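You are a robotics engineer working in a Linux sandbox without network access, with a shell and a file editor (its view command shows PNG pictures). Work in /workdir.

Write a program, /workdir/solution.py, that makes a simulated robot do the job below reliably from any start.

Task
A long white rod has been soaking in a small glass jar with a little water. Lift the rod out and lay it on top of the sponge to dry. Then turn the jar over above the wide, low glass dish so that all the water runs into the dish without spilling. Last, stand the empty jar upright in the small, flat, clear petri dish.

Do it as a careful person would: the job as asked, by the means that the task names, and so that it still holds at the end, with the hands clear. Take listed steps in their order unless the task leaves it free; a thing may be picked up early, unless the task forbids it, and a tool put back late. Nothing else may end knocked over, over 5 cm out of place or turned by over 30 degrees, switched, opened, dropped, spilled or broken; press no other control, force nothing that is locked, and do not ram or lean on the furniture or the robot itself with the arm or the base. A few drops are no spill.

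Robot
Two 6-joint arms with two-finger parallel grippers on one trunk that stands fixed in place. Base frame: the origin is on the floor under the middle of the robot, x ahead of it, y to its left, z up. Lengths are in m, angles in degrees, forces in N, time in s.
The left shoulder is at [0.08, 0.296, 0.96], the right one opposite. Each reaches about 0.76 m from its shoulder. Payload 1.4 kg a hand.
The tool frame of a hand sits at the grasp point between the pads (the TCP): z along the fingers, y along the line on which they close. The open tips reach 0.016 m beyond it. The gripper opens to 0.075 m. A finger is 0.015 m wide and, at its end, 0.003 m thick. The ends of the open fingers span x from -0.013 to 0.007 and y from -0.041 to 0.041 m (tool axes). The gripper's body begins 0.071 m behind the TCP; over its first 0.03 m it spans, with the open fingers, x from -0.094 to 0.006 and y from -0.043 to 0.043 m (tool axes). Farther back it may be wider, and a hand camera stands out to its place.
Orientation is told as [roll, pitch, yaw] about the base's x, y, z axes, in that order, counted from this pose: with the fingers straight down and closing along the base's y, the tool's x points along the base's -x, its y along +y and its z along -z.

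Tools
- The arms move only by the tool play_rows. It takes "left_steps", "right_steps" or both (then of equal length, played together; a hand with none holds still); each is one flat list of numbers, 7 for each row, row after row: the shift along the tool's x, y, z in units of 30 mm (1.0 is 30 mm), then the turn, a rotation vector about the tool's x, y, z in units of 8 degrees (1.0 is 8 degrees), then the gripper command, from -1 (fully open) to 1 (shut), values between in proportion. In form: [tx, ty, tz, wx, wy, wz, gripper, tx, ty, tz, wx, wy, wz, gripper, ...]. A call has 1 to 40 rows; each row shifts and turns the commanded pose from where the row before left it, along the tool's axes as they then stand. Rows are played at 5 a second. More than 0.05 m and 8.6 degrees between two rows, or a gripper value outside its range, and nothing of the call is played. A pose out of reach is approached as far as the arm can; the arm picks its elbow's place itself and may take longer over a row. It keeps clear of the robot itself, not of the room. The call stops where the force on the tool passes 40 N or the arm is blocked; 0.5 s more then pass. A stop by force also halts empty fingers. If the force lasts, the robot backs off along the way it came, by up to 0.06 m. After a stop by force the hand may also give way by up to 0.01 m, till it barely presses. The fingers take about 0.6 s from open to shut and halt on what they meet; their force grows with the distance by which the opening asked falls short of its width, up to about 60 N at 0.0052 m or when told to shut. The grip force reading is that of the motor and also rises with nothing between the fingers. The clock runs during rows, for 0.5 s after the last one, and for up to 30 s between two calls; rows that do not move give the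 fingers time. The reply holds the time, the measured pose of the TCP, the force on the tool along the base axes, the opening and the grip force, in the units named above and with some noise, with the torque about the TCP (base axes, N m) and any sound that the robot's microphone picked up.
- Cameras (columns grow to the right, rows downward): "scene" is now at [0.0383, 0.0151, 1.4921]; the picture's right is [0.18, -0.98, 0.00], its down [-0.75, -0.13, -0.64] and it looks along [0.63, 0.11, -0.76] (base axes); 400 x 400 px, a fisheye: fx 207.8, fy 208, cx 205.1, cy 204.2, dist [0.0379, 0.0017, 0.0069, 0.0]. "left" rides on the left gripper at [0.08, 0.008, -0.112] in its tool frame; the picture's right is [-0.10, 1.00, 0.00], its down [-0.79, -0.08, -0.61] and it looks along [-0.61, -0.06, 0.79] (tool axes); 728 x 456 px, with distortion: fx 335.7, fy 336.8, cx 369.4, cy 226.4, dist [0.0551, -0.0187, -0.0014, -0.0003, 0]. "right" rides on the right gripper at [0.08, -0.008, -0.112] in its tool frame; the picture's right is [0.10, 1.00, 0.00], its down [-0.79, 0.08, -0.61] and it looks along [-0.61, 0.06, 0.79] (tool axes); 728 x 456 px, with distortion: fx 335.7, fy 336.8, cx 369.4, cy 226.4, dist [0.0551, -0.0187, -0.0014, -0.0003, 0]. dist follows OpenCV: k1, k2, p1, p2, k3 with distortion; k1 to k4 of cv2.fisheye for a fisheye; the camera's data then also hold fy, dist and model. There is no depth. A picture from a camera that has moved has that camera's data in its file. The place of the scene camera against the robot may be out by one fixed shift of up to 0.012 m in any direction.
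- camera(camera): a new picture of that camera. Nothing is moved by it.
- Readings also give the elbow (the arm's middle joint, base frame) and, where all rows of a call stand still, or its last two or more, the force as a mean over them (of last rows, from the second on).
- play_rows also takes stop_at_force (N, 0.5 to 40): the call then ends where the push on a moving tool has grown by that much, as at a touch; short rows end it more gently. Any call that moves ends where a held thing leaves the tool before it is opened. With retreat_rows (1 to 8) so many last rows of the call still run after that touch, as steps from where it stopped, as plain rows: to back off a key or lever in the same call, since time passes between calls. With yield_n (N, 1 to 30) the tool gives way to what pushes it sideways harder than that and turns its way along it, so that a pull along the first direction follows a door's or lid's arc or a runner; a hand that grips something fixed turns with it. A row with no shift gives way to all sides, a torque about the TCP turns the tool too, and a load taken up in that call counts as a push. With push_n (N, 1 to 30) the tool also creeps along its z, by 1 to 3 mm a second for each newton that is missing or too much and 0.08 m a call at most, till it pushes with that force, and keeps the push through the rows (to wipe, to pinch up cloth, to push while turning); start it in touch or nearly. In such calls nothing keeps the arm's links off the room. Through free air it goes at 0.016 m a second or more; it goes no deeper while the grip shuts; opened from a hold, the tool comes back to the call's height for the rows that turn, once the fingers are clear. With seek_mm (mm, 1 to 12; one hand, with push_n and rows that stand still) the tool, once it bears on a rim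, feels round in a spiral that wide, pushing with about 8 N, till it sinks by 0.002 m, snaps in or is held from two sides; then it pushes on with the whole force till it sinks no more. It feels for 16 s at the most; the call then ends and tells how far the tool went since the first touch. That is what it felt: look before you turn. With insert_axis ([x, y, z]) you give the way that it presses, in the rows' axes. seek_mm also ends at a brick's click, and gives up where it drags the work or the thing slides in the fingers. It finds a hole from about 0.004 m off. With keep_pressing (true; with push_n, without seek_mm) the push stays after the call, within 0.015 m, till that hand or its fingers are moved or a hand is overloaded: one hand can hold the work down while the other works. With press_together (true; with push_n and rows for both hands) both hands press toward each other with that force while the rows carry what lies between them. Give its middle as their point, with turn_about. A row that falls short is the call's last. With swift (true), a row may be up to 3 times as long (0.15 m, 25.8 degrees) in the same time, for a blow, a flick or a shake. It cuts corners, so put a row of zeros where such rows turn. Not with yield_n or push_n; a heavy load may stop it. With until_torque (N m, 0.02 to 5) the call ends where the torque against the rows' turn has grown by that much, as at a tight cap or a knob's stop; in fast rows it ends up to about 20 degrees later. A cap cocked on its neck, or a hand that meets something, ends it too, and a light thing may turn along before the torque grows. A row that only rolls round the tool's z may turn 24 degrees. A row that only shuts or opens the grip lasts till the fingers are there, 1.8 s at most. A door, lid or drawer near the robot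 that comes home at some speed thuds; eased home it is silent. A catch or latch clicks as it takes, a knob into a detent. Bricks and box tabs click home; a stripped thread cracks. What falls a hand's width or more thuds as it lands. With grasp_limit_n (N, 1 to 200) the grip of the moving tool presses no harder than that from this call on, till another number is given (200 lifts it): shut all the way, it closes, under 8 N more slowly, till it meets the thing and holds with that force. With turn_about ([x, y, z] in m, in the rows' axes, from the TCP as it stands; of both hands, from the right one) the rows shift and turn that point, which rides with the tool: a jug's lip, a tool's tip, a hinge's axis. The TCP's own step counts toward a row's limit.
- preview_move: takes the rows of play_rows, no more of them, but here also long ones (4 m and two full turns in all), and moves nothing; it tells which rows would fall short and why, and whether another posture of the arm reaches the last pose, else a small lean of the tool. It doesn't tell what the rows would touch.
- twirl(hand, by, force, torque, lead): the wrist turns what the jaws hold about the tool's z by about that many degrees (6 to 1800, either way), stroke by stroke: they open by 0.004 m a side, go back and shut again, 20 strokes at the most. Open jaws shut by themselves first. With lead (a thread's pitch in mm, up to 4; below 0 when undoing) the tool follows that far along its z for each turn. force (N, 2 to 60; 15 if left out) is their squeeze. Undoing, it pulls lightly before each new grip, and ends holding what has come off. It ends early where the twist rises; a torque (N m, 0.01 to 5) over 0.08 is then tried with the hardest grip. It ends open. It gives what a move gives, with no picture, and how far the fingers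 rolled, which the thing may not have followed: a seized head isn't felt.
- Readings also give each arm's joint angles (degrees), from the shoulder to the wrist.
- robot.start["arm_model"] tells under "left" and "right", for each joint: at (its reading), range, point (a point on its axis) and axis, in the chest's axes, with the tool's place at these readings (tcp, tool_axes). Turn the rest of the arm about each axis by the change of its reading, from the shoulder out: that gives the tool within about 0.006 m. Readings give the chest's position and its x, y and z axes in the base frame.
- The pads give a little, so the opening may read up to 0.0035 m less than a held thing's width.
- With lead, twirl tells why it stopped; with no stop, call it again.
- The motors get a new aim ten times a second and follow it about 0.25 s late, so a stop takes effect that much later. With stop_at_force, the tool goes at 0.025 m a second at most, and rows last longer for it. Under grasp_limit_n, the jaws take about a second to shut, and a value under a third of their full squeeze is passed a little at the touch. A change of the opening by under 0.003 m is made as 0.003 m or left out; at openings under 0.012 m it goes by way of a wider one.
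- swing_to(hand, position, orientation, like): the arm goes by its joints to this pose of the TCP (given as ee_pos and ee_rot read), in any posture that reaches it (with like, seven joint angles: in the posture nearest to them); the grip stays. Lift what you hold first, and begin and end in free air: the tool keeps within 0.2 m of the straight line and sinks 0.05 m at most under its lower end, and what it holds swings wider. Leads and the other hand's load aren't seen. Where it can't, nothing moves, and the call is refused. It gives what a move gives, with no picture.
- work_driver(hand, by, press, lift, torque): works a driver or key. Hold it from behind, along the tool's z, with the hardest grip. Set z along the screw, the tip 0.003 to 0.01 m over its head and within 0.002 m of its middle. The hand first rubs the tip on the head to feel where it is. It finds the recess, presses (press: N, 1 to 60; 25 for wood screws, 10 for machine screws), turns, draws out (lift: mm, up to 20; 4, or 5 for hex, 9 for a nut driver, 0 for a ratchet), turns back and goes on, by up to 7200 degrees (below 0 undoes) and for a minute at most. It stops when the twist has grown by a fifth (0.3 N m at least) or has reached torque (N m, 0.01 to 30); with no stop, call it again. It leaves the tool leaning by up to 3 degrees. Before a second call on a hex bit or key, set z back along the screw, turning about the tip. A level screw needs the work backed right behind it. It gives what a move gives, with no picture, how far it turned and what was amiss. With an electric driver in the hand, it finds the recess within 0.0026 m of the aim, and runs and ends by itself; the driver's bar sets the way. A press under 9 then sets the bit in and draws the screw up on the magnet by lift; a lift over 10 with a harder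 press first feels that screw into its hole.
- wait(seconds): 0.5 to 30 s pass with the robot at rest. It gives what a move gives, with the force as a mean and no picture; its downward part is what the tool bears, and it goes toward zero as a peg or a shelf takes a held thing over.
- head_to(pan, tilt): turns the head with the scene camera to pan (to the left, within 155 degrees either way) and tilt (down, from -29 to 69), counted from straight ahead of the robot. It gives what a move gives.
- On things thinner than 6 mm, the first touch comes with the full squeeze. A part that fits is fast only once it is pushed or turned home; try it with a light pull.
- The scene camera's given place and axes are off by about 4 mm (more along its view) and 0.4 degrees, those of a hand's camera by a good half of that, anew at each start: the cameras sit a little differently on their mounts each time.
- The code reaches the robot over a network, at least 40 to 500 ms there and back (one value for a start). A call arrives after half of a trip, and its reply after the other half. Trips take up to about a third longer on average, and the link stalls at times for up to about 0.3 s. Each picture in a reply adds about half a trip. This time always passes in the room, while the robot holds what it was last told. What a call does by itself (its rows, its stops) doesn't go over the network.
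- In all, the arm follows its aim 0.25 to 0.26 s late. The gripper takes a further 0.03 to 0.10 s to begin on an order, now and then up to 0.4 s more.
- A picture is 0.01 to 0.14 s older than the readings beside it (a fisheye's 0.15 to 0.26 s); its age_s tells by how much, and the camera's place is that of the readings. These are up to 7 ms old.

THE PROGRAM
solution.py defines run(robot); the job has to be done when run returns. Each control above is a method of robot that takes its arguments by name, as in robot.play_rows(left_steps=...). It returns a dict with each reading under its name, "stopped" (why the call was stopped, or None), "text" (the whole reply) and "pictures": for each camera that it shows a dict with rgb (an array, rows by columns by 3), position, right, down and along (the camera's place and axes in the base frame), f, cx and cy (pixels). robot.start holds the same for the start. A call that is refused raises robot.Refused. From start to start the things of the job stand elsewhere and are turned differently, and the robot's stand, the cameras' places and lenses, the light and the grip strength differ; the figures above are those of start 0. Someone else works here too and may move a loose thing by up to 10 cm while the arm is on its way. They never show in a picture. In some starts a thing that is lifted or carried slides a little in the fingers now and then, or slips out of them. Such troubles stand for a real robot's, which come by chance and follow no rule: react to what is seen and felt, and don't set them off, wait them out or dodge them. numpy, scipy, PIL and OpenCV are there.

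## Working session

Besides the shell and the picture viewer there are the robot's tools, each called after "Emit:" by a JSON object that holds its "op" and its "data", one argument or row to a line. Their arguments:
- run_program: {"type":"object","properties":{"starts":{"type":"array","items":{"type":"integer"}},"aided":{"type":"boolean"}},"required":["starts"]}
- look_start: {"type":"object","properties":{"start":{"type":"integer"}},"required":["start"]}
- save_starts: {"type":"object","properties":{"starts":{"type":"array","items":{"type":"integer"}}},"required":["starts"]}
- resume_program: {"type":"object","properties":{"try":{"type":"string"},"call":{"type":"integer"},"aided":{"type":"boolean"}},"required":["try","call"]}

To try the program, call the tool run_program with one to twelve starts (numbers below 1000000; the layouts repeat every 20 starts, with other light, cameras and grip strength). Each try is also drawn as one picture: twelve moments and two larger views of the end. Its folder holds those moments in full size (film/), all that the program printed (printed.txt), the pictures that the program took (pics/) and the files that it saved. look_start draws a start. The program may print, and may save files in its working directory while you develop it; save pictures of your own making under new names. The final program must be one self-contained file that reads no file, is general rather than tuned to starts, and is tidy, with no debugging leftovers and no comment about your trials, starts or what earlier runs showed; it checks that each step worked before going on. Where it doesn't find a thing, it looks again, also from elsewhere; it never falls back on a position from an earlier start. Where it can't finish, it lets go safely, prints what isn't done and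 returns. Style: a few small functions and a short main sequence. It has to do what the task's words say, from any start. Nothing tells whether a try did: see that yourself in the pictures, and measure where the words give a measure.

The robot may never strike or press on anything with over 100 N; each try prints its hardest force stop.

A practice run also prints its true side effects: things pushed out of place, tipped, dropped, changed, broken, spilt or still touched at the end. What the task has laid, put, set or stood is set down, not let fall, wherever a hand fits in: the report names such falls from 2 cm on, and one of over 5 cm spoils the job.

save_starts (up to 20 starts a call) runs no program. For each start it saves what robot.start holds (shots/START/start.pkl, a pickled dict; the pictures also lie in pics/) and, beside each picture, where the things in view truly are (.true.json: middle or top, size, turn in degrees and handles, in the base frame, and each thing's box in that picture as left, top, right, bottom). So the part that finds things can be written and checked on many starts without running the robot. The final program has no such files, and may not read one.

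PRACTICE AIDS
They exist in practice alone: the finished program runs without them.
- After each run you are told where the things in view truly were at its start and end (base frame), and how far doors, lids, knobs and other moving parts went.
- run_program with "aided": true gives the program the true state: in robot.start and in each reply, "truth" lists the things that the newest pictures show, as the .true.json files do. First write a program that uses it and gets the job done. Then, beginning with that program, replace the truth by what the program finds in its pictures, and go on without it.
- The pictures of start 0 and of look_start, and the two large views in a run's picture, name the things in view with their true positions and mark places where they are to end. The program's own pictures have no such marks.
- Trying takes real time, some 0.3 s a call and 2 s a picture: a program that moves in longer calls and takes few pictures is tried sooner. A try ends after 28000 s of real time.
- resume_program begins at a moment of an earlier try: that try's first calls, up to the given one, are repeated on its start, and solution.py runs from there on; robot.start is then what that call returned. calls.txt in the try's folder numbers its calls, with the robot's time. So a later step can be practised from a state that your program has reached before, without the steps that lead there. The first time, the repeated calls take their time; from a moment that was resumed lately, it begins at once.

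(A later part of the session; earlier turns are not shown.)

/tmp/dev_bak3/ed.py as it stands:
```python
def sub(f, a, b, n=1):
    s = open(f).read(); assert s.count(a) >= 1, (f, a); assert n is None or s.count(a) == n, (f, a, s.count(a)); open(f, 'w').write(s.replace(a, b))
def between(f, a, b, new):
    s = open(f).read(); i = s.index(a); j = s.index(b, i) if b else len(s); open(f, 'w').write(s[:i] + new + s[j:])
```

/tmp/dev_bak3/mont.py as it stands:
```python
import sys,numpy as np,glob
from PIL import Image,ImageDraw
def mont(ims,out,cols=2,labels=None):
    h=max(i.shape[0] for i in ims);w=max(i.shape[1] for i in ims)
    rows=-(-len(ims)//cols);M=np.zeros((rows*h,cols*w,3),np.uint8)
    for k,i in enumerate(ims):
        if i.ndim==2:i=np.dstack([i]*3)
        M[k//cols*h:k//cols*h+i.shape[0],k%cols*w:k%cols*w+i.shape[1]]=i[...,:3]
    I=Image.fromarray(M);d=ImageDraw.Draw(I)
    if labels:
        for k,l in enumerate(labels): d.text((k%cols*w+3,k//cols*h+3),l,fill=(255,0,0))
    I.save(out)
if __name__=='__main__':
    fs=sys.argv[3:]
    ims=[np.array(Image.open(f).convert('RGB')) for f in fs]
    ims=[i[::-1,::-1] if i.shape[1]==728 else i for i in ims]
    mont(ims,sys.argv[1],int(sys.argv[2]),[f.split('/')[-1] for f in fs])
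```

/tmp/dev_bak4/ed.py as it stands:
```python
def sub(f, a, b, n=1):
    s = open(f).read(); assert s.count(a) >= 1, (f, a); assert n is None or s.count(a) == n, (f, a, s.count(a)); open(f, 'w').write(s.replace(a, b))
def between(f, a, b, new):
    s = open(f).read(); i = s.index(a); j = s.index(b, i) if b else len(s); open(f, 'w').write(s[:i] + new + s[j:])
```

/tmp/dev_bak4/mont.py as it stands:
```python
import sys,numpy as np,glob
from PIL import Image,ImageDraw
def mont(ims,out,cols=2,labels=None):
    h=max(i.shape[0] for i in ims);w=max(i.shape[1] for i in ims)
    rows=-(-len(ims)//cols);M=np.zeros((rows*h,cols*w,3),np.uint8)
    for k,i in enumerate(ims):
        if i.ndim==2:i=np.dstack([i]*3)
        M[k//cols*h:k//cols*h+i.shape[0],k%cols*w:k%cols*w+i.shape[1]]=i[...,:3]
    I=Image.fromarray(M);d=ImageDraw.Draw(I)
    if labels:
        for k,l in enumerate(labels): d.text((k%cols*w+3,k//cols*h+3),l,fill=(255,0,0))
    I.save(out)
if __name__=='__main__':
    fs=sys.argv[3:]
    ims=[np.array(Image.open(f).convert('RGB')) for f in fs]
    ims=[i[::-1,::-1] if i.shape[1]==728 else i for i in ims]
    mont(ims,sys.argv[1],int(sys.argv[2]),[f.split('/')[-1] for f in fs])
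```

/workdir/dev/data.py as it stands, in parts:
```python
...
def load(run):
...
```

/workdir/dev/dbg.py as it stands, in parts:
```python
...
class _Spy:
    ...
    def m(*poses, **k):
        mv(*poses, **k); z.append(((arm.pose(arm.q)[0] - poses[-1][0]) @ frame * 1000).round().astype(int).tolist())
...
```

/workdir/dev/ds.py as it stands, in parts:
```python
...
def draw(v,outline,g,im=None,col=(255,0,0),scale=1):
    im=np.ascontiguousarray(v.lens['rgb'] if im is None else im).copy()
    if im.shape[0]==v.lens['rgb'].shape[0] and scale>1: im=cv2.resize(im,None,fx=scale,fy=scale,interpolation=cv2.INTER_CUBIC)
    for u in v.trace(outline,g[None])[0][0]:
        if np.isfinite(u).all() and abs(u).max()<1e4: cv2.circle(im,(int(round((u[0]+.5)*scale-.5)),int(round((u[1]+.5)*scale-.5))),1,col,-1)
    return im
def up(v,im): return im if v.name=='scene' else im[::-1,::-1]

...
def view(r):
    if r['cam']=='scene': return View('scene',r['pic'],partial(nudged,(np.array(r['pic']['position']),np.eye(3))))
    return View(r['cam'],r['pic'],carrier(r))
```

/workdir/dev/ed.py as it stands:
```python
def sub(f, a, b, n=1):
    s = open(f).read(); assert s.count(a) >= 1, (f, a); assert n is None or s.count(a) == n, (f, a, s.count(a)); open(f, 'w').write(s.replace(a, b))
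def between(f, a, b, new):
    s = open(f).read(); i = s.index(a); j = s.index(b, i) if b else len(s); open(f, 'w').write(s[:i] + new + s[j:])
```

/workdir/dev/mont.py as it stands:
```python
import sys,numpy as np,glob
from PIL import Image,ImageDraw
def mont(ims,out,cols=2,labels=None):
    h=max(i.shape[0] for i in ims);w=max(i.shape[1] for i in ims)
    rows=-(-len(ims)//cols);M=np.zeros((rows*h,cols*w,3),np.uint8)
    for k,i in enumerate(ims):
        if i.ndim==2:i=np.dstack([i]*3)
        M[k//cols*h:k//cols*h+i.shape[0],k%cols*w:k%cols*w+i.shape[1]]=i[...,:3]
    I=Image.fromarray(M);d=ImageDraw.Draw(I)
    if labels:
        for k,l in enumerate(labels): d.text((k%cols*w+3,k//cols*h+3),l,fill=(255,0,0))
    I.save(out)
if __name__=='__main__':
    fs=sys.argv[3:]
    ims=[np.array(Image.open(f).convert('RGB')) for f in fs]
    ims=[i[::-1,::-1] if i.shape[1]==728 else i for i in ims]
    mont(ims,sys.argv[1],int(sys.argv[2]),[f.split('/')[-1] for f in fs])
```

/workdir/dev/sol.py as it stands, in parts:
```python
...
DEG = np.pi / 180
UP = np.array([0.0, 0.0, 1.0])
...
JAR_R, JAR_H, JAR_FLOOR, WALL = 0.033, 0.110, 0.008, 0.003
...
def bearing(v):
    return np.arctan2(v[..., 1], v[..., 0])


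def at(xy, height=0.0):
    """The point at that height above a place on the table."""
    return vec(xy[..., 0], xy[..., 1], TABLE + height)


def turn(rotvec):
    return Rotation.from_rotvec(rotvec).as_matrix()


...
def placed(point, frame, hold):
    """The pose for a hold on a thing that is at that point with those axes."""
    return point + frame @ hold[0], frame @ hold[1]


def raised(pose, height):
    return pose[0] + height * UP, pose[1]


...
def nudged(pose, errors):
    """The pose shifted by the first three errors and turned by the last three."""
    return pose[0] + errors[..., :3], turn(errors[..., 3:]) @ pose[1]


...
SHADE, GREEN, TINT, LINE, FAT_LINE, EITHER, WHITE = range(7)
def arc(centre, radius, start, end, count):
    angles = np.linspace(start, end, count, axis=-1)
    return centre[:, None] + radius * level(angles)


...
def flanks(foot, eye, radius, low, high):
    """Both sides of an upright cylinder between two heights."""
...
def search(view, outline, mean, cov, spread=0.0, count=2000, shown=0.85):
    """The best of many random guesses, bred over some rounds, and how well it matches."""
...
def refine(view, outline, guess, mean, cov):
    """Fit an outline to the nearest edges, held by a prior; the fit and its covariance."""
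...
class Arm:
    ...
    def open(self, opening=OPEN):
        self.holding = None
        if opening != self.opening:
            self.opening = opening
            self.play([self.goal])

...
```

```bash
cd /workdir/dev; cat > g9.py <<'E'
import sys,os
from ds import *
from mont import mont
np.set_printoptions(precision=1,suppress=True,linewidth=170)
P=dict(far=1,inner=1,sp=4,sx=0.004,n=8000,rb=JAR_R-WALL,shown=0.8,rim=0,wa=13,kinds='G',lo=0,hi=999,sz=0.02,z0=0.015,show=0,ox=0.0)
for a in sys.argv[1:]:
    k,v=a.split('=');P[k]=v if k=='kinds' else float(v)
def outline(place,eye):
    foot=at(place,place[:,2]);near=bearing(eye-foot);high=(eye-foot)[:,2:]
    span=np.maximum(high-0.058,0.012),high
    c=flanks(foot,eye,JAR_R,*span)+(flanks(foot,eye,JAR_R-WALL,*span) if P['inner'] else [])
    c+=[(arc(foot+z*UP,r,near-1.1,near+1.1,int(P['wa'])),SHADE) for z,r in((0,P['rb']),(JAR_FLOOR,JAR_R-WALL))]
    if P['far']: c+=[(arc(foot+JAR_FLOOR*UP,JAR_R-WALL,near+2.0,near+2*np.pi-2.0,int(P['wa'])),SHADE)]
    return c
def gauge(x,hold):
    v=view(x);v.carrier=partial(nudged,placed(at(np.zeros(2)),np.eye(3),hold))
    mean=np.zeros(9);mean[2]=min(P['z0'],0.1-hold[0][2])
    cov=np.diag([P['sx'],0.002,P['sz'],0.7*DEG,P['sp']*DEG,0.1*DEG,1e-5,1e-5,1e-5])**2
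    g,s=search(v,outline,mean,cov,count=int(P['n']),shown=P['shown'])
    f,c=refine(v,outline,g,mean,cov)
    return s,nudged(hold,f[:6]),v,f
def err(x,h):
    pos,axes=x['pose'];fr=axes@h[1].T;c=pos+fr@([0,0,.055]-h[0])
    e=(c-x['T']['centre'])@turn(bearing(axes[:,2])*UP)*1000
    return np.r_[e,np.degrees(np.arccos(fr[2,2]))-x['T']['tilt']]
if __name__=='__main__':
    D=[x for x in pickle.load(open('g8.pkl','rb')) if x['kind'] in P['kinds']][int(P['lo']):int(P['hi'])]
    E=[];ims=[];lab=[]
    for x in D:
        s,h,v,f=gauge(x,x['hold']);e=err(x,h);o=err(x,x['hold2']);E.append(np.r_[e,o,s,x['hold'][0][2]*1000+o[2]])
        if abs(e[2])>5 or np.hypot(*e[:2])>5 or s<.4 or P['show']>1:
            if P['show']: print(x['tag'],x['kind'],'h%.0f/%.0f'%(x['hold'][0][2]*1000,E[-1][-1]),'%.2f'%s,e,o,x['T']['tilt'])
            ims.append(up(v,draw(v,outline,f))[100:,190:530]);lab.append(x['tag'])
    E=np.array(E)
    for name,m in(('low',E[:,-1]<62),('mid',(E[:,-1]>=62)&(E[:,-1]<80)),('high',E[:,-1]>=80)):
        if m.any(): print(name,m.sum(),'med',np.median(E[m,:4],0),'rms',np.sqrt((E[m,:4]**2).mean(0)),'max',abs(E[m,:4]).max(0),'old rms',np.sqrt((E[m,4:8]**2).mean(0)),'score %.2f %.2f'%(np.median(E[m,8]),E[m,8].min()))
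    if ims: mont(ims[:15],'/tmp/a.png',5,lab[:15])
E
time python3 g9.py show=1
```

```text
040.11/89 G h63/67 0.68 [-0.1 -9.   0.8 -0.1] [-0.3 -9.   4.5 -0.1] 3
040.11/132 G h63/75 0.63 [ 6.1 -3.1 38.8  3. ] [ 0.3 -3.3 12.3 -0.3] 4
040.11/148 G h63/81 0.63 [ 1.3 -5.7  0.1 -0.8] [ 0.3 -5.7 17.8 -0.2] 3
040.11/185 G h63/68 0.68 [ 6.  -6.5 32.3  5. ] [ 1.  -6.5  5.5 -0.9] 2
040.11/203 G h63/83 0.62 [ 0.9 -6.9  4.2 -0.5] [-0.3 -6.9 20.  -0.1] 4
040.12/78 G h68/71 0.59 [11.4 -2.7 37.3 10.4] [ 1.7 -0.8  3.9 -0.6] 1
040.14/82 G h63/81 0.67 [ 6.3 -2.1 47.7 -0.7] [-0.1 -2.1 18.3 -0. ] 8
040.14/99 G h63/88 0.56 [ 8.5 -2.9  6.4 -1.4] [ 8.  -2.8 25.4 -0.5] 2
040.22/154 G h83/88 0.87 [ 6.7 -2.   7.  -0.1] [ 6.7 -2.   4.8 -0.2] 1
041.11/91 G h63/76 0.67 [ 3.9 -4.8 38.6  2.7] [ 0.5 -4.8 13.7 -0.5] 2
041.11/148 G h63/61 0.66 [ 5.3 -3.8 24.6  2. ] [ 0.9 -3.9 -1.5 -0.7] 4
041.17/84 G h63/68 0.69 [ 1.4  3.7 32.  -0.1] [ 0.5  3.3  5.2 -0.1] 1
041.2/74 G h63/77 0.65 [10.1 -3.1  1.3 -0.4] [ 9.1 -3.1 14.2  0.6] 3
041.2/113 G h88/92 0.75 [ 6.6  1.1  4.4 -0.7] [ 6.6  1.1  3.3 -0.7] 1
041.26/69 G h63/65 0.64 [ 8.  -0.9 22.4 10.7] [ 1.1 -1.1  2.5  0.5] 0
041.26/169 G h63/69 0.65 [ 8.7 -2.9 32.4  8.6] [ 0.5 -2.8  6.4  0.5] 2
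041.26/251 G h63/57 0.63 [ 7.7 -2.2 21.9  7.7] [ 1.3 -1.  -5.4 -1.4] 2
041.3/78 G h63/63 0.59 [ 8.2 -0.8 13.4  2.9] [ 9.  -0.7  0.3  1.4] 0
043.3/2 G h63/87 0.69 [ 6.1 -7.  22.2 -0.7] [ 6.  -7.  24.4 -0.7] 1
043.3/16 G h63/84 0.66 [ 2.7 -4.4 20.8  0.1] [ 2.3 -4.4 21.3  0.6] 0
043.3/27 G h63/84 0.65 [ 5.2 -6.6 21.3  0.6] [ 4.7 -6.6 21.7  0.2] 0
043.3/39 G h63/83 0.67 [ 3.2 -5.4 20.2 -0.7] [ 3.4 -5.4 20.1 -0.5] 1
043.3/51 G h63/83 0.68 [ 1.2 -4.6 20.3 -0.4] [ 1.8 -4.7 20.3 -0.9] 1
043.3/62 G h63/82 0.68 [ 5.2 -6.  20.   0.2] [ 5.  -6.  19.6  0.5] 0
051.11/76 G h45/65 0.66 [ 6.3 -2.4 35.3  6.1] [-1.2 -3.4 20.2 -0.2] 2
051.11/135 G h45/58 0.66 [ 5.4 -5.3 23.4  1.9] [-0.6 -5.3 13.5 -0.4] 4
051.11/160 G h45/61 0.76 [-0.2 -5.9  4.5  0.3] [-0.5 -5.9 15.7  0.6] 0
051.11/203 G h45/55 0.65 [ 3.5 -2.8 18.4  2.1] [-0.6 -3.  10.4  0.9] 2
051.13/73 G h45/45 0.84 [-2.9 -4.2  1.7  0.5] [-3.  -4.2  0.1  0.4] 0
051.2/75 G h45/49 0.84 [10.8 -3.9  0.9  1. ] [10.  -4.   4.3 -0.4] 3
051.2/117 G h96/101 0.73 [ 7.9 -1.  19.3 -0.7] [ 8.  -1.1  5.1 -0.9] 1
051.26/96 G h45/61 0.71 [ 1.1 -8.5 -0.3  0.8] [-0.  -8.4 16.1  1.1] 2
051.26/139 G h45/63 0.70 [ 2.  -6.6 -0.7  0.6] [ 1.2 -6.  17.6 -0.7] 1
051.26/159 G h45/73 0.69 [ 2.5 -5.6 -2.6  0.3] [ 1.3 -5.6 28.5  0.7] 1
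051.26/198 G h45/48 0.67 [ 1.8 -6.2 -0.5  0.3] [ 1.7 -5.9  3.3  0.3] 0
051.3/79 G h45/49 0.63 [14.1 -0.9 11.5  8.3] [ 7.3 -0.9  4.3  1.6] 0
051.3/132 G h90/92 0.65 [ 1.1 -4.3 23.8  1.6] [ 3.  -3.5  1.9  0.2] 0
052.5/111 G h65/94 0.57 [ 8.6 -2.  58.6  4.4] [ 1.5 -2.3 29.2 -5.7] 7
052.5/127 G h65/97 0.46 [ 6.  -0.9 16.  -1.2] [ 4.9 -1.  31.6  0.2] 5
052.5/164 G h45/52 0.40 [ 5.8 -5.7 50.   1.9] [ 0.3 -1.7  6.7 -1.6] 2
052.5/186 G h45/69 0.75 [ 7.8 -1.4  4.2 -0.5] [ 6.4 -1.7 23.7 -4.2] 5
052.5/237 G h45/51 0.34 [ 3.2 -1.2  6.8  0.7] [ 3.8 -0.2  6.3  0.2] 1
053.11/111 G h45/53 0.66 [ 7.2 -4.1 14.2  2.2] [ 0.3 -4.6  8.3  0.8] 4
053.11/192 G h55/56 0.71 [ 2.6 -5.3  1.5  2.1] [ 0.7 -4.9  1.2  1. ] 0
053.12/106 G h65/66 0.44 [ 5.4 -2.7 -5.5  3.2] [ 3.8 -1.3  1.3 -0.3] 2
054.4/165 G h45/47 0.76 [ 9.4  0.1 -0.4 -0.6] [ 9.   0.1  1.9 -0.5] 1
054.4/186 G h45/41 0.83 [ 1.6  0.5 -6.4  0. ] [ 1.2  0.5 -3.8 -0.5] 1
054.4/230 G h45/52 0.82 [10.   1.3  1.2 -0.3] [ 9.6  1.3  6.6 -0.9] 1
055.102/120 G h96/98 0.75 [-0.3 -3.1 15.9  0.5] [-0.  -3.1  1.7  0.1] 0
055.103/81 G h45/48 0.65 [ 7.  -2.7 11.3  4.3] [ 3.9 -3.1  3.2  0.3] 0
055.103/136 G h90/93 0.68 [-1.6  2.9 22.1  0.7] [-2.4  3.   3.2 -0.7] 1
055.106/88 G h45/75 0.67 [10.  -1.4 32.6  6.1] [ 0.5 -0.7 30.2 -1.8] 4
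055.106/149 G h45/61 0.65 [ 4.8 -2.  24.6  5.7] [ 0.8 -1.7 15.7  0.4] 0
055.108/80 G h55/55 0.60 [ 8.7  0.8 23.3 10. ] [ 0.9  0.5 -0.  -0. ] 1
055.110/83 G h70/73 0.55 [2.9 4.3 1.7 2.5] [3.2 4.2 2.6 1.2] 0
055.115/75 G h45/70 0.65 [10.3 -0.3 36.9 -1.2] [ 2.3 -0.4 24.7 -1.5] 8
055.115/93 G h45/71 0.73 [ 6.   2.3  3.4 -0.5] [ 5.3  2.1 25.8 -0.4] 2
055.118/78 G h45/95 0.66 [10.7 -2.  62.6  3.1] [ 9.3 -1.  49.5 -3.4] 4
055.118/95 G h45/89 0.63 [ 7.1 -3.5 52.5  4.3] [ 7.6 -1.8 44.1 -3.8] 5
055.118/158 G h45/62 0.82 [ 2.2 -4.7  1.5  0.3] [ 1.6 -4.7 17.2  0.8] 0
055.118/201 G h45/96 0.71 [ 3.5 -4.   1.8 -0.6] [ 3.9 -4.1 50.5 -0.7] 1
055.118/217 G h45/102 0.66 [ 1.3 -3.3 23.3 -0.8] [ 0.1 -3.1 56.6 -1. ] 3
055.119/74 G h45/66 0.83 [-3.3 -5.8  2.2  0.1] [-4.5 -5.6 21.4 -2. ] 3
055.119/93 G h45/66 0.86 [ -1.6 -11.6   2.7  -0.3] [ -1.5 -11.6  21.5  -1.3] 3
055.119/151 G h45/48 0.72 [-0.3 -3.8 28.6  0.9] [-2.1 -6.5  2.8 -0.6] 1
low 35 med [ 3.  -2.2  2.2  0.5] rms [ 5.3  3.5 14.2  3. ] max [14.1  8.5 50.  10. ] old rms [4.  3.4 7.6 0.8] score 0.69 0.34
mid 35 med [ 2.7 -2.7  2.5  0.2] rms [ 5.3  4.2 18.5  3.6] max [11.4 11.6 38.8 10.7] old rms [ 3.6  4.  15.7  1.1] score 0.67 0.44
high 24 med [ 4.4 -3.4 20.1 -0.2] rms [ 5.3  4.1 27.1  1.6] max [10.7  7.  62.6  4.4] old rms [ 4.7  4.  26.6  1.6] score 0.67 0.46
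real	1m19.476s
user	1m27.776s
sys	0m0.819s
```

```bash
cd /workdir/dev; python3 - <<'E'
from ed import *
sub('g9.py',"foot=at(place,place[:,2]);","foot=at(place,P['ox']-abs(place[:,2]));")
sub('g9.py',"""mean=np.zeros(9);mean[2]=min(P['z0'],0.1-hold[0][2])
    cov=np.diag([P['sx'],0.002,P['sz'],0.7*DEG,P['sp']*DEG,0.1*DEG,1e-5,1e-5,1e-5])**2""","""mean=np.zeros(9)
    cov=np.diag([P['sx'],0.002,0.002,0.7*DEG,P['sp']*DEG,0.1*DEG,1e-5,1e-5,P['sz']*(JAR_H-hold[0][2])/.065])**2""")
sub('g9.py',"return s,nudged(hold,f[:6]),v,f","return s,raised(nudged(hold,f[:6]),abs(f[8])-P['ox']),v,f")
sub('g9.py',"sz=0.02,","sz=0.03,")
sub('g9.py',"if abs(e[2])>5 or np.hypot(*e[:2])>5 or s<.4","if abs(e[2])>6 or abs(e[0]-o[0])>3 or s<.45")
E
time python3 g9.py show=1
```

```text
040.12/78 G h68/71 0.46 [  1.4  -3.4 -21.8   1.9] [ 1.7 -0.8  3.9 -0.6] 1
040.14/99 G h63/88 0.57 [ 8.4 -2.9  6.3 -1.4] [ 8.  -2.8 25.4 -0.5] 2
040.22/154 G h83/88 0.86 [ 6.7 -2.   7.2 -0.3] [ 6.7 -2.   4.8 -0.2] 1
041.26/251 G h63/57 0.50 [ 2.3 -2.3 -9.3 -0.2] [ 1.3 -1.  -5.4 -1.4] 2
043.3/2 G h63/87 0.65 [ 6.2 -7.  22.1 -0.8] [ 6.  -7.  24.4 -0.7] 1
043.3/16 G h63/84 0.67 [ 2.4 -4.4 20.9  0.3] [ 2.3 -4.4 21.3  0.6] 0
043.3/27 G h63/84 0.68 [ 5.2 -6.6 21.3  0.6] [ 4.7 -6.6 21.7  0.2] 0
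043.3/39 G h63/83 0.69 [ 3.5 -5.4 20.1 -0.4] [ 3.4 -5.4 20.1 -0.5] 1
043.3/51 G h63/83 0.67 [ 1.1 -4.6 20.3 -0.2] [ 1.8 -4.7 20.3 -0.9] 1
043.3/62 G h63/82 0.68 [ 5.9 -6.1 19.6  1.1] [ 5.  -6.  19.6  0.5] 0
051.11/76 G h45/65 0.56 [ 4.6 -3.3 23.1  4.4] [-1.2 -3.4 20.2 -0.2] 2
051.11/135 G h45/58 0.59 [ 4.1 -5.2 14.5  0.4] [-0.6 -5.3 13.5 -0.4] 4
051.11/203 G h45/55 0.62 [ 6.5 -2.8  7.6  6.6] [-0.6 -3.  10.4  0.9] 2
051.14/78 G h45/44 0.66 [ 4.4 -1.3  1.4  1.9] [ 0.4 -1.2 -0.8 -1.5] 2
052.5/111 G h65/94 0.38 [ 1.7 -2.1 22.6 -5.1] [ 1.5 -2.3 29.2 -5.7] 7
052.5/127 G h65/97 0.46 [ 5.8 -0.9 20.8 -2.8] [ 4.9 -1.  31.6  0.2] 5
052.5/164 G h45/52 0.35 [ 3.  -2.8  6.6  0.8] [ 0.3 -1.7  6.7 -1.6] 2
052.5/237 G h45/51 0.33 [ 8.6  0.6  3.5 -0.6] [ 3.8 -0.2  6.3  0.2] 1
053.11/111 G h45/53 0.64 [ 5.4 -4.4  5.8  0. ] [ 0.3 -4.6  8.3  0.8] 4
053.12/106 G h65/66 0.44 [ 4.5 -2.7 -4.9  1.3] [ 3.8 -1.3  1.3 -0.3] 2
054.4/186 G h45/41 0.82 [ 1.6  0.5 -6.4  0.1] [ 1.2  0.5 -3.8 -0.5] 1
055.106/88 G h45/75 0.59 [ 3.  -1.  21.2 -2.6] [ 0.5 -0.7 30.2 -1.8] 4
055.106/149 G h45/61 0.61 [ 2.8 -1.9 13.3  3.7] [ 0.8 -1.7 15.7  0.4] 0
055.106/234 G h45/44 0.67 [ 1.2 -0.9  0.4  0.3] [-9.1  0.5 -1.2  0.1] 0
055.115/155 G h45/41 0.48 [ 4.5  1.2 -6.3 -0.3] [-6.8  1.4 -3.7 -0.7] 1
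055.117/92 G h75/73 0.61 [ 1.4 -4.  -2.1 -0.4] [10.5 -1.4 -2.  -0.6] 1
055.118/78 G h45/95 0.56 [ 3.3 -2.  49.8 -1.9] [ 9.3 -1.  49.5 -3.4] 4
055.118/95 G h45/89 0.62 [ 1.5 -3.4 -1.8 -1.6] [ 7.6 -1.8 44.1 -3.8] 5
055.118/217 G h45/102 0.64 [ 1.2 -3.3 22.8 -0.3] [ 0.1 -3.1 56.6 -1. ] 3
low 35 med [ 2.5 -2.3  1.7  0.2] rms [4.6 3.5 4.8 1.5] max [10.8  8.5 14.5  6.6] old rms [4.  3.4 7.6 0.8] score 0.67 0.33
mid 35 med [ 1.4 -3.1  1.5 -0.1] rms [3.6 4.2 6.9 1.4] max [10.1 11.6 23.1  4.4] old rms [ 3.6  4.  15.7  1.1] score 0.64 0.44
high 24 med [ 2.9 -3.4  5.7 -0.5] rms [ 4.3  4.1 16.8  1.4] max [ 8.4  7.  49.8  5.1] old rms [ 4.7  4.  26.6  1.6] score 0.65 0.38
real	1m18.073s
user	1m26.482s
sys	0m0.788s
```

```bash
cd /workdir/dev; cat > g10.py <<'E'
from g9 import *
tags="040.12/78 040.14/99 041.26/251 043.3/16 051.11/76 051.11/135 051.11/203 051.14/78 052.5/111 052.5/164 053.12/106 055.106/88 055.106/149 055.115/155 055.118/217".split()
ims=[]
for x in pickle.load(open('g8.pkl','rb')):
    if x['tag'] in tags:
        s,h,v,f=gauge(x,x['hold']);ims.append(up(v,draw(v,outline,f))[60:,210:510])
mont(ims,'/tmp/a.png',5,tags)
E
python3 g10.py
```

```text
(no output)
```

View /tmp/a.png

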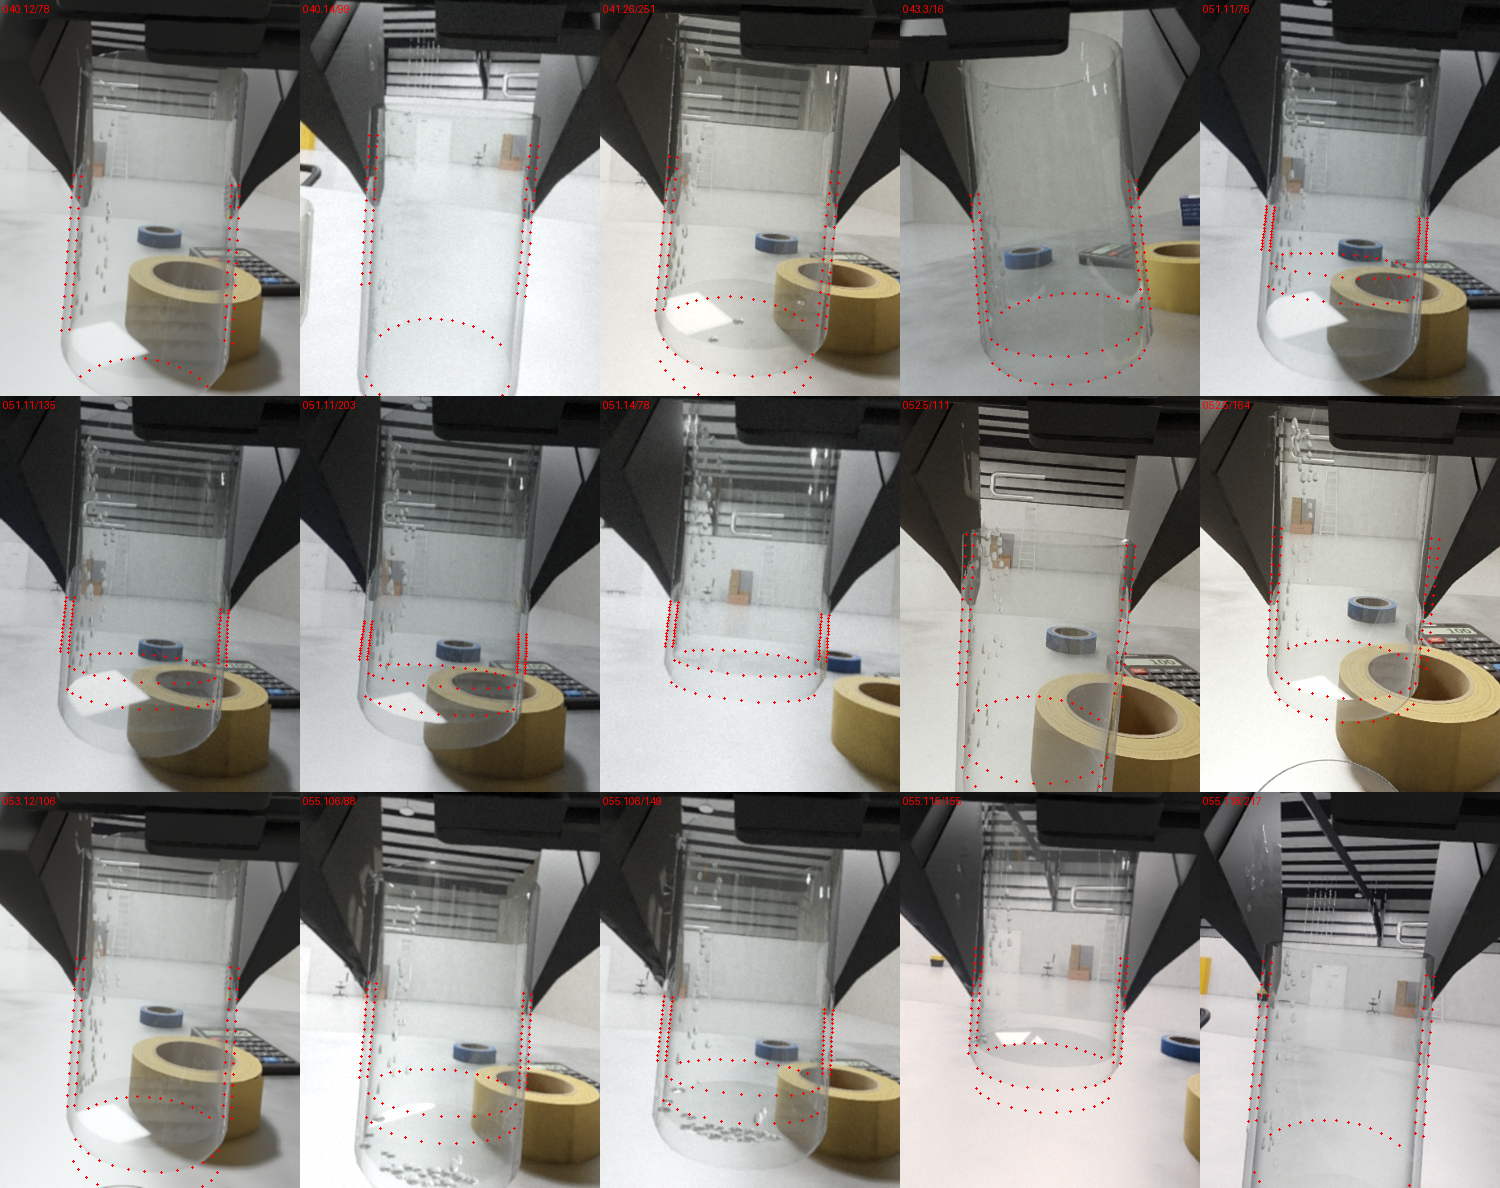

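```bash
cd /workdir/dev; cat > g9.py <<'E'
import sys,os
from ds import *
from mont import mont
np.set_printoptions(precision=1,suppress=True,linewidth=170)
P=dict(far=1,inner=1,sp=4,sx=0.004,n=8000,rb=JAR_R-WALL,shown=1.0,wa=13,kinds='G',lo=0,hi=999,sz=0.03,show=0,ox=0.0,wide=1.1,top=0.004,zz=0.002)
for a in sys.argv[1:]:
    k,v=a.split('=');P[k]=v if k=='kinds' else float(v)
def outline(height,place,eye):
    slide=abs(place[:,2:])
    foot=at(place,-slide[:,0]);near=bearing(eye-foot)
    span=np.maximum(height+slide-0.062,0.012),height+slide-P['top']
    c=flanks(foot,eye,JAR_R,*span)+(flanks(foot,eye,JAR_R-WALL,*span) if P['inner'] else [])
    c+=[(arc(foot+z*UP,r,near-P['wide'],near+P['wide'],int(P['wa'])),SHADE) for z,r in((0,P['rb']),(JAR_FLOOR,JAR_R-WALL))]
    if P['far']: c+=[(arc(foot+JAR_FLOOR*UP,JAR_R-WALL,near+2.0,near+2*np.pi-2.0,int(P['wa'])),SHADE)]
    return c
def gauge(x,hold):
    v=view(x);v.carrier=partial(nudged,placed(at(np.zeros(2)),np.eye(3),hold));o=partial(outline,hold[0][2])
    mean=np.zeros(9)
    cov=np.diag([P['sx'],0.002,P['zz'],0.7*DEG,P['sp']*DEG,0.1*DEG,1e-5,1e-5,P['sz']*(JAR_H-hold[0][2])/.065])**2
    g,s=search(v,o,mean,cov,count=int(P['n']),shown=P['shown'])
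    f,c=refine(v,o,g,mean,cov)
    return s,raised(nudged(hold,f[:6]),abs(f[8])),v,f,o
def err(x,h):
    pos,axes=x['pose'];fr=axes@h[1].T;c=pos+fr@([0,0,.055]-h[0])
    e=(c-x['T']['centre'])@turn(bearing(axes[:,2])*UP)*1000
    return np.r_[e,np.degrees(np.arccos(fr[2,2]))-x['T']['tilt']]
def data(): return [x for x in pickle.load(open('g8.pkl','rb')) if x['kind'] in P['kinds'] and x['tag'][:3]!='043'][int(P['lo']):int(P['hi'])]
if __name__=='__main__':
    E=[];ims=[];lab=[]
    for x in data():
        s,h,v,f,ol=gauge(x,x['hold']);e=err(x,h);o=err(x,x['hold2']);E.append(np.r_[e,o,s,x['hold'][0][2]*1000+o[2]])
        if abs(e[2]-1.5)>5 or abs(e[0]-o[0])>3 or s<.4 or P['show']>1:
            if P['show']: print(x['tag'],x['kind'],'h%.0f/%.0f'%(x['hold'][0][2]*1000,E[-1][-1]),'%.2f'%s,e,o,x['T']['tilt'])
            ims.append(up(v,draw(v,ol,f))[60:,210:510]);lab.append(x['tag'])
    E=np.array(E);print(sys.argv[1:],'z off: %d low, %d high of %d'%((E[:,2]<-4).sum(),(E[:,2]>7).sum(),len(E)),'rms',np.sqrt((E[:,:4]**2).mean(0)),'old',np.sqrt((E[:,4:8]**2).mean(0)),'tilt>2.5: %d'%(abs(E[:,3])>2.5).sum(),'score %.2f'%np.median(E[:,8]))
    if ims and P['show']: mont(ims[:15],'/tmp/a.png',5,lab[:15])
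E
export OMP_NUM_THREADS=1 OPENBLAS_NUM_THREADS=1
(python3 g9.py show=1; python3 g9.py wa=22;  python3 g9.py wa=22 far=0; python3 g9.py wa=22 rb=0.032) > /tmp/o1 & (python3 g9.py wa=22 n=30000; python3 g9.py wa=22 wide=1.4; python3 g9.py wa=22 inner=0) > /tmp/o2; wait; cat /tmp/o1 /tmp/o2
```

```text
040.12/78 G h68/71 0.38 [ 3.1 -2.9  2.9  1.9] [ 1.7 -0.8  3.9 -0.6] 1
040.18/136 G h63/59 0.48 [ 0.4 -1.8 -6.7  0.9] [ 0.8 -1.6 -4.2  0.4] 1
040.22/154 G h83/88 0.58 [ 6.6 -2.1  6.8  0.2] [ 6.7 -2.   4.8 -0.2] 1
041.11/91 G h63/76 0.49 [ 0.3 -5.  11.   0.4] [ 0.5 -4.8 13.7 -0.5] 2
041.11/109 G h63/84 0.58 [ 0.1 -4.9 12.   0.6] [ 0.1 -4.9 21.  -0.2] 2
041.11/148 G h63/61 0.45 [ 0.7 -4.1 -5.3  0.3] [ 0.9 -3.9 -1.5 -0.7] 4
041.26/251 G h63/57 0.42 [ 5.3 -0.5 -3.7  2.3] [ 1.3 -1.  -5.4 -1.4] 2
051.11/135 G h45/58 0.47 [ 2.  -5.2  6.7 -3.5] [-0.6 -5.3 13.5 -0.4] 4
051.14/78 G h45/44 0.41 [ 2.1 -1.4 -5.1 -1.7] [ 0.4 -1.2 -0.8 -1.5] 2
052.5/111 G h65/94 0.40 [ 1.4 -1.9 21.1 -2.1] [ 1.5 -2.3 29.2 -5.7] 7
052.5/164 G h45/52 0.40 [ 8.9 -0.7  3.  -0.9] [ 0.3 -1.7  6.7 -1.6] 2
052.5/237 G h45/51 0.41 [ 8.8  0.7  3.3 -0.8] [ 3.8 -0.2  6.3  0.2] 1
053.12/106 G h65/66 0.40 [ 5.4 -2.4 -6.1  1.8] [ 3.8 -1.3  1.3 -0.3] 2
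054.4/186 G h45/41 0.73 [ 1.6  0.5 -6.3  0.1] [ 1.2  0.5 -3.8 -0.5] 1
055.106/88 G h45/75 0.44 [ 1.4 -1.3  9.3  0.3] [ 0.5 -0.7 30.2 -1.8] 4
055.106/234 G h45/44 0.41 [ 0.2 -0.8 -6.8  2.1] [-9.1  0.5 -1.2  0.1] 0
055.115/155 G h45/41 0.43 [ 4.3  1.1 -6.2 -0.4] [-6.8  1.4 -3.7 -0.7] 1
055.117/92 G h75/73 0.41 [ 7.6 -2.1 -4.7  0.3] [10.5 -1.4 -2.  -0.6] 1
055.118/78 G h45/95 0.50 [ 1.9 -1.9  2.9  0.7] [ 9.3 -1.  49.5 -3.4] 4
055.118/95 G h45/89 0.57 [ 1.5 -3.4 -2.2 -1.2] [ 7.6 -1.8 44.1 -3.8] 5
055.118/217 G h45/102 0.54 [ 0.9 -3.2 30.  -0.6] [ 0.1 -3.1 56.6 -1. ] 3
['show=1'] z off: 8 low, 5 high of 88 rms [4.1 3.8 5.3 0.9] old [ 4.   3.7 16.8  1.2] tilt>2.5: 2 score 0.57
['wa=22'] z off: 6 low, 4 high of 88 rms [4.4 3.7 5.1 0.9] old [ 4.   3.7 16.8  1.2] tilt>2.5: 3 score 0.50
['wa=22', 'far=0'] z off: 9 low, 10 high of 88 rms [3.9 3.8 9.7 0.8] old [ 4.   3.7 16.8  1.2] tilt>2.5: 0 score 0.54
['wa=22', 'rb=0.032'] z off: 9 low, 5 high of 88 rms [4.3 3.7 5.  1.9] old [ 4.   3.7 16.8  1.2] tilt>2.5: 13 score 0.48
['wa=22', 'n=30000'] z off: 5 low, 3 high of 88 rms [4.5 3.7 4.4 1.1] old [ 4.   3.7 16.8  1.2] tilt>2.5: 4 score 0.51
['wa=22', 'wide=1.4'] z off: 6 low, 15 high of 88 rms [4.4 3.7 9.4 0.9] old [ 4.   3.7 16.8  1.2] tilt>2.5: 4 score 0.51
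['wa=22', 'inner=0'] z off: 9 low, 5 high of 88 rms [5.6 3.5 8.  1.3] old [ 4.   3.7 16.8  1.2] tilt>2.5: 5 score 0.46
```

```bash
cd /workdir/dev; python3 - <<'E'
from ed import *
sub('g9.py',"slide=abs(place[:,2:])","slide=abs(place[:,2:])-P['ox']")
sub('g9.py',"raised(nudged(hold,f[:6]),abs(f[8]))","raised(nudged(hold,f[:6]),abs(f[8])-P['ox'])")
E
export OMP_NUM_THREADS=1 OPENBLAS_NUM_THREADS=1
(python3 g9.py wa=18 ox=0.006 sx=0.005 n=20000 show=1; python3 g9.py wa=18 ox=0.006 sx=0.005 n=20000 sp=3; python3 g9.py wa=18 ox=0.006 sx=0.005 n=20000 wide=0.9) > /tmp/o1 & (python3 g9.py wa=18 ox=0.006 sx=0.005 n=20000 top=0.012; python3 g9.py wa=18 ox=0.006 sx=0.005 n=20000 zz=0.0001;  python3 g9.py wa=18 ox=0.006 sx=0.005 n=20000 kinds=S show=1) > /tmp/o2; wait; cat /tmp/o1 /tmp/o2
```

```text
040.11/132 G h63/75 0.42 [ 0.6 -3.5  6.6  1.4] [ 0.3 -3.3 12.3 -0.3] 4
040.12/78 G h68/71 0.36 [ 3.1 -2.9  2.8  1.6] [ 1.7 -0.8  3.9 -0.6] 1
040.22/154 G h83/88 0.59 [ 6.7 -2.   7.1 -0.2] [ 6.7 -2.   4.8 -0.2] 1
041.11/91 G h63/76 0.43 [ 0.3 -5.  11.   0.3] [ 0.5 -4.8 13.7 -0.5] 2
041.26/69 G h63/65 0.59 [ 0.7 -1.2  7.   1. ] [ 1.1 -1.1  2.5  0.5] 0
051.2/117 G h96/101 0.43 [ 8.  -1.1 10.4 -0.8] [ 8.  -1.1  5.1 -0.9] 1
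051.3/132 G h90/92 0.40 [ 1.8 -4.3 -1.3  0.2] [ 3.  -3.5  1.9  0.2] 0
052.5/111 G h65/94 0.34 [ 3.4 -2.   0.7 -0.1] [ 1.5 -2.3 29.2 -5.7] 7
052.5/164 G h45/52 0.36 [ 8.8 -0.8  3.1 -0.7] [ 0.3 -1.7  6.7 -1.6] 2
052.5/237 G h45/51 0.39 [ 8.7  0.7  3.3 -0.8] [ 3.8 -0.2  6.3  0.2] 1
053.12/106 G h65/66 0.38 [ 4.  -2.7 -4.9  0.1] [ 3.8 -1.3  1.3 -0.3] 2
054.4/186 G h45/41 0.79 [ 1.6  0.5 -6.3  0. ] [ 1.2  0.5 -3.8 -0.5] 1
055.102/120 G h96/98 0.43 [-0.  -3.1  7.7  0. ] [-0.  -3.1  1.7  0.1] 0
055.106/88 G h45/75 0.40 [ 1.5 -1.2  9.5  0. ] [ 0.5 -0.7 30.2 -1.8] 4
055.106/234 G h45/44 0.56 [ 1.3 -0.9  0.5  0.3] [-9.1  0.5 -1.2  0.1] 0
055.115/155 G h45/41 0.65 [3.8 1.1 2.1 0. ] [-6.8  1.4 -3.7 -0.7] 1
055.117/92 G h75/73 0.41 [ 1.4 -4.  -1.9 -0.4] [10.5 -1.4 -2.  -0.6] 1
055.118/78 G h45/95 0.44 [ 1.9 -1.9  2.8  0.9] [ 9.3 -1.  49.5 -3.4] 4
055.118/95 G h45/89 0.51 [ 1.5 -3.4 -2.3 -1.1] [ 7.6 -1.8 44.1 -3.8] 5
['wa=18', 'ox=0.006', 'sx=0.005', 'n=20000', 'show=1'] z off: 2 low, 5 high of 88 rms [4.1 3.8 3.5 0.9] old [ 4.   3.7 16.8  1.2] tilt>2.5: 3 score 0.56
['wa=18', 'ox=0.006', 'sx=0.005', 'n=20000', 'sp=3'] z off: 2 low, 6 high of 88 rms [4.  3.8 5.5 1.1] old [ 4.   3.7 16.8  1.2] tilt>2.5: 6 score 0.56
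['wa=18', 'ox=0.006', 'sx=0.005', 'n=20000', 'wide=0.9'] z off: 4 low, 11 high of 88 rms [4.2 3.7 8.8 0.9] old [ 4.   3.7 16.8  1.2] tilt>2.5: 2 score 0.54
['wa=18', 'ox=0.006', 'sx=0.005', 'n=20000', 'top=0.012'] z off: 2 low, 17 high of 88 rms [ 4.1  3.8 13.4  1. ] old [ 4.   3.7 16.8  1.2] tilt>2.5: 4 score 0.61
['wa=18', 'ox=0.006', 'sx=0.005', 'n=20000', 'zz=0.0001'] z off: 2 low, 8 high of 88 rms [3.9 3.8 8.  0.8] old [ 4.   3.7 16.8  1.2] tilt>2.5: 1 score 0.54
040.11/193 S h63/72 0.47 [ 0.5 -6.4 10.6 -1.3] [ 1.3 -5.8  9.7 -1.8] 2
040.14/90 S h63/79 0.49 [ 3.  -2.4  8.4 -0.5] [ 2.8 -2.  16.3 -0.6] 1
041.17/91 S h63/64 0.37 [ 7.4 -2.6 -2.8  2. ] [ 0.7 -1.4  0.7  0.1] 1
051.14/88 S h45/44 0.57 [ 3.3 -1.   2.5  0.8] [ 0.2 -0.8 -0.5 -0.8] 1
051.2/121 S h96/102 0.43 [ 8.4  0.3  9.6 -0.9] [ 8.2  0.5  5.7 -0.9] 1
051.26/208 S h45/47 0.61 [ 6.9 -5.7 -2.9  0.2] [ 3.2 -7.   2.5 -0.5] 1
051.3/137 S h90/92 0.37 [ 1.2 -3.3 -0.3  0.6] [ 2.8 -2.5  2.1  0.2] 0
052.5/119 S h65/93 0.33 [ 6.  -2.  -2.4 -0.6] [ 1.1 -3.4 28.5 -5.7] 7
052.5/174 S h45/60 0.46 [ 4.3 -0.6  0.6 -0.2] [-4.9 -1.8 15.2 -3.7] 4
052.5/247 S h45/47 0.51 [ 2.9 -1.5 -1.3 -0.5] [-2.2 -1.9  2.  -1.6] 3
053.11/201 S h55/55 0.48 [ 6.3 -3.   0.5 -0.5] [ 1.1 -4.2  0.2 -0.7] 1
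055.102/124 S h96/99 0.43 [-0.5 -4.8  8.  -0.2] [-0.4 -4.6  2.8 -0.5] 1
055.106/244 S h45/44 0.47 [ 8.4  0.1 -2.1  3.5] [-9.6  0.3 -0.9  0.1] 0
055.115/165 S h45/42 0.64 [5.2 1.3 2.1 0.1] [-5.9  1.7 -3.5 -0.6] 1
055.117/99 S h75/72 0.42 [ 4.6 -2.1 -2.9 -1. ] [ 8.3 -1.  -2.7 -1.8] 2
055.118/86 S h45/88 0.47 [ 3.3 -2.9 -3.  -1.2] [10.7 -2.6 43.2 -5.1] 6
['wa=18', 'ox=0.006', 'sx=0.005', 'n=20000', 'kinds=S', 'show=1'] z off: 0 low, 4 high of 55 rms [4.6 3.1 3.2 0.8] old [ 4.4  3.  13.5  1.5] tilt>2.5: 1 score 0.52
```

```bash
cd /workdir/dev; cat > g11.py <<'E'
import re
from g9 import *
out=[]
for x in data():
    run,n=x['tag'].split('/');n=int(n)
    t=open('../runs/%s/dbg.txt'%run.replace('.','_start')).read()
    m=[(int(a),float(b)) for a,b in re.findall(r'stands (\d+) (\S+)',t) if n<int(a)<n+24]
    if not m: continue
    z=[float(c) for a,c in re.findall(r'~ (\d+) +rod jar \[\S+ \S+ (\S+)\]',t) if int(a)<=m[0][0]][-1]
    s,h,v,f,ol=gauge(x,x['hold']);dh=(h[0][2]-x['hold2'][0][2])*1000
    out.append('%s h%.0f z%.0f st%.0f dh%.0f r%.0f s%.2f'%(x['tag'],x['hold'][0][2]*1000,(z-.935)*1000,m[0][1],dh,m[0][1]-dh,s))
for i in range(0,len(out),3): print(' | '.join(out[i:i+3]))
E
python3 g11.py wa=18 ox=0.006 sx=0.005 n=20000
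```

```text
040.11/89 h63 z0 st4 dh4 r0 s0.60 | 040.11/132 h63 z6 st19 dh6 r13 s0.42 | 040.11/148 h63 z1 st18 dh18 r-0 s0.56
040.11/185 h63 z6 st15 dh4 r11 s0.47 | 040.11/203 h63 z0 st19 dh16 r3 s0.55 | 040.11/245 h63 z4 st-2 dh-1 r-0 s0.48
040.12/78 h68 z4 st3 dh1 r1 s0.36 | 040.14/82 h63 z4 st16 dh16 r-0 s0.51 | 040.14/99 h63 z0 st25 dh20 r5 s0.52
040.14/135 h63 z5 st3 dh4 r-1 s0.67 | 040.18/79 h63 z0 st6 dh5 r2 s0.65 | 040.18/136 h63 z5 st-5 dh-6 r0 s0.64
040.22/76 h63 z2 st20 dh15 r5 s0.60 | 040.22/154 h83 z5 st-4 dh-2 r-1 s0.59 | 040.26/81 h63 z0 st2 dh5 r-2 s0.59
041.11/91 h63 z4 st13 dh3 r10 s0.43 | 041.11/109 h63 z0 st20 dh18 r3 s0.51 | 041.11/148 h63 z4 st-4 dh-5 r1 s0.48
041.17/84 h63 z5 st-0 dh0 r-1 s0.41 | 041.2/74 h63 z0 st14 dh13 r1 s0.58 | 041.2/113 h88 z4 st2 dh-1 r3 s0.55
041.22/75 h63 z0 st12 dh6 r6 s0.71 | 041.22/113 h88 z4 st5 dh2 r3 s0.56 | 041.26/69 h63 z0 st1 dh-4 r6 s0.59
041.26/128 h63 z1 st10 dh7 r3 s0.59 | 041.26/169 h63 z5 st11 dh8 r4 s0.43 | 041.26/189 h63 z0 st15 dh18 r-3 s0.49
041.26/251 h63 z6 st-6 dh-5 r-1 s0.50 | 041.3/78 h63 z59 st63 dh-5 r68 s0.52 | 051.11/76 h45 z4 st20 dh17 r3 s0.42
051.11/95 h45 z0 st21 dh19 r3 s0.75 | 051.11/135 h45 z5 st12 dh8 r4 s0.43 | 051.11/160 h45 z0 st15 dh11 r4 s0.71
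051.11/203 h45 z4 st9 dh8 r2 s0.48 | 051.13/73 h45 z4 st-3 dh-2 r-1 s0.75 | 051.14/78 h45 z5 st-2 dh-4 r2 s0.56
051.16/76 h55 z5 st1 dh2 r-2 s0.46 | 051.2/75 h45 z0 st3 dh3 r-1 s0.69 | 051.2/117 h96 z4 st4 dh-5 r9 s0.43
051.26/96 h45 z1 st18 dh16 r2 s0.67 | 051.26/139 h45 z5 st22 dh18 r4 s0.56 | 051.26/159 h45 z0 st27 dh31 r-4 s0.55
051.26/198 h45 z4 st1 dh4 r-3 s0.59 | 051.3/79 h45 z0 st1 dh1 r-0 s0.51 | 051.3/132 h90 z4 st1 dh3 r-3 s0.40
051.7/77 h65 z4 st2 dh3 r-1 s0.60 | 052.0/74 h55 z4 st1 dh3 r-2 s0.62 | 052.5/111 h65 z6 st30 dh28 r1 s0.34
052.5/127 h65 z0 st30 dh29 r2 s0.50 | 052.5/164 h45 z6 st14 dh3 r11 s0.36 | 052.5/186 h45 z2 st21 dh19 r2 s0.71
052.5/237 h45 z5 st-0 dh3 r-3 s0.39 | 053.1/105 h45 z4 st1 dh1 r-1 s0.77 | 053.11/111 h45 z4 st8 dh7 r1 s0.46
053.11/132 h45 z0 st12 dh7 r6 s0.81 | 053.11/192 h55 z4 st-0 dh-1 r1 s0.57 | 053.12/106 h65 z6 st1 dh6 r-5 s0.38
054.4/165 h45 z15 st10 dh2 r8 s0.71 | 054.4/186 h45 z1 st-4 dh3 r-6 s0.79 | 054.4/230 h45 z5 st2 dh5 r-3 s0.74
055.100/98 h45 z5 st4 dh4 r1 s0.66 | 055.102/77 h45 z0 st-2 dh-1 r-1 s0.73 | 055.102/120 h96 z4 st1 dh-6 r7 s0.43
055.103/81 h45 z1 st-0 dh1 r-1 s0.53 | 055.103/136 h90 z4 st2 dh1 r0 s0.45 | 055.106/88 h45 z4 st33 dh21 r12 s0.40
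055.106/110 h45 z1 st32 dh34 r-2 s0.52 | 055.106/149 h45 z4 st14 dh14 r-1 s0.53 | 055.106/171 h45 z1 st13 dh14 r-1 s0.69
055.106/234 h45 z14 st7 dh-2 r9 s0.56 | 055.107/76 h65 z4 st-3 dh-1 r-2 s0.59 | 055.108/80 h55 z4 st-3 dh-2 r-1 s0.46
055.109/80 h45 z4 st4 dh5 r-1 s0.58 | 055.110/83 h70 z4 st0 dh1 r-1 s0.46 | 055.115/75 h45 z5 st22 dh22 r0 s0.71
055.115/93 h45 z0 st22 dh22 r-0 s0.71 | 055.115/155 h45 z4 st-5 dh-6 r1 s0.65 | 055.117/92 h75 z5 st-2 dh-0 r-2 s0.41
055.118/78 h45 z6 st45 dh46 r-1 s0.44 | 055.118/95 h45 z1 st44 dh46 r-2 s0.51 | 055.118/135 h45 z4 st10 dh10 r-1 s0.76
055.118/158 h45 z0 st16 dh16 r1 s0.80 | 055.118/201 h45 z4 st45 dh49 r-4 s0.49 | 055.118/217 h45 z0 st55 dh57 r-2 s0.48
055.118/252 h45 z5 st7 dh7 r-0 s0.66 | 055.119/74 h45 z5 st19 dh19 r0 s0.68 | 055.119/93 h45 z0 st21 dh19 r2 s0.76
055.119/151 h45 z4 st0 dh1 r-1 s0.67
```

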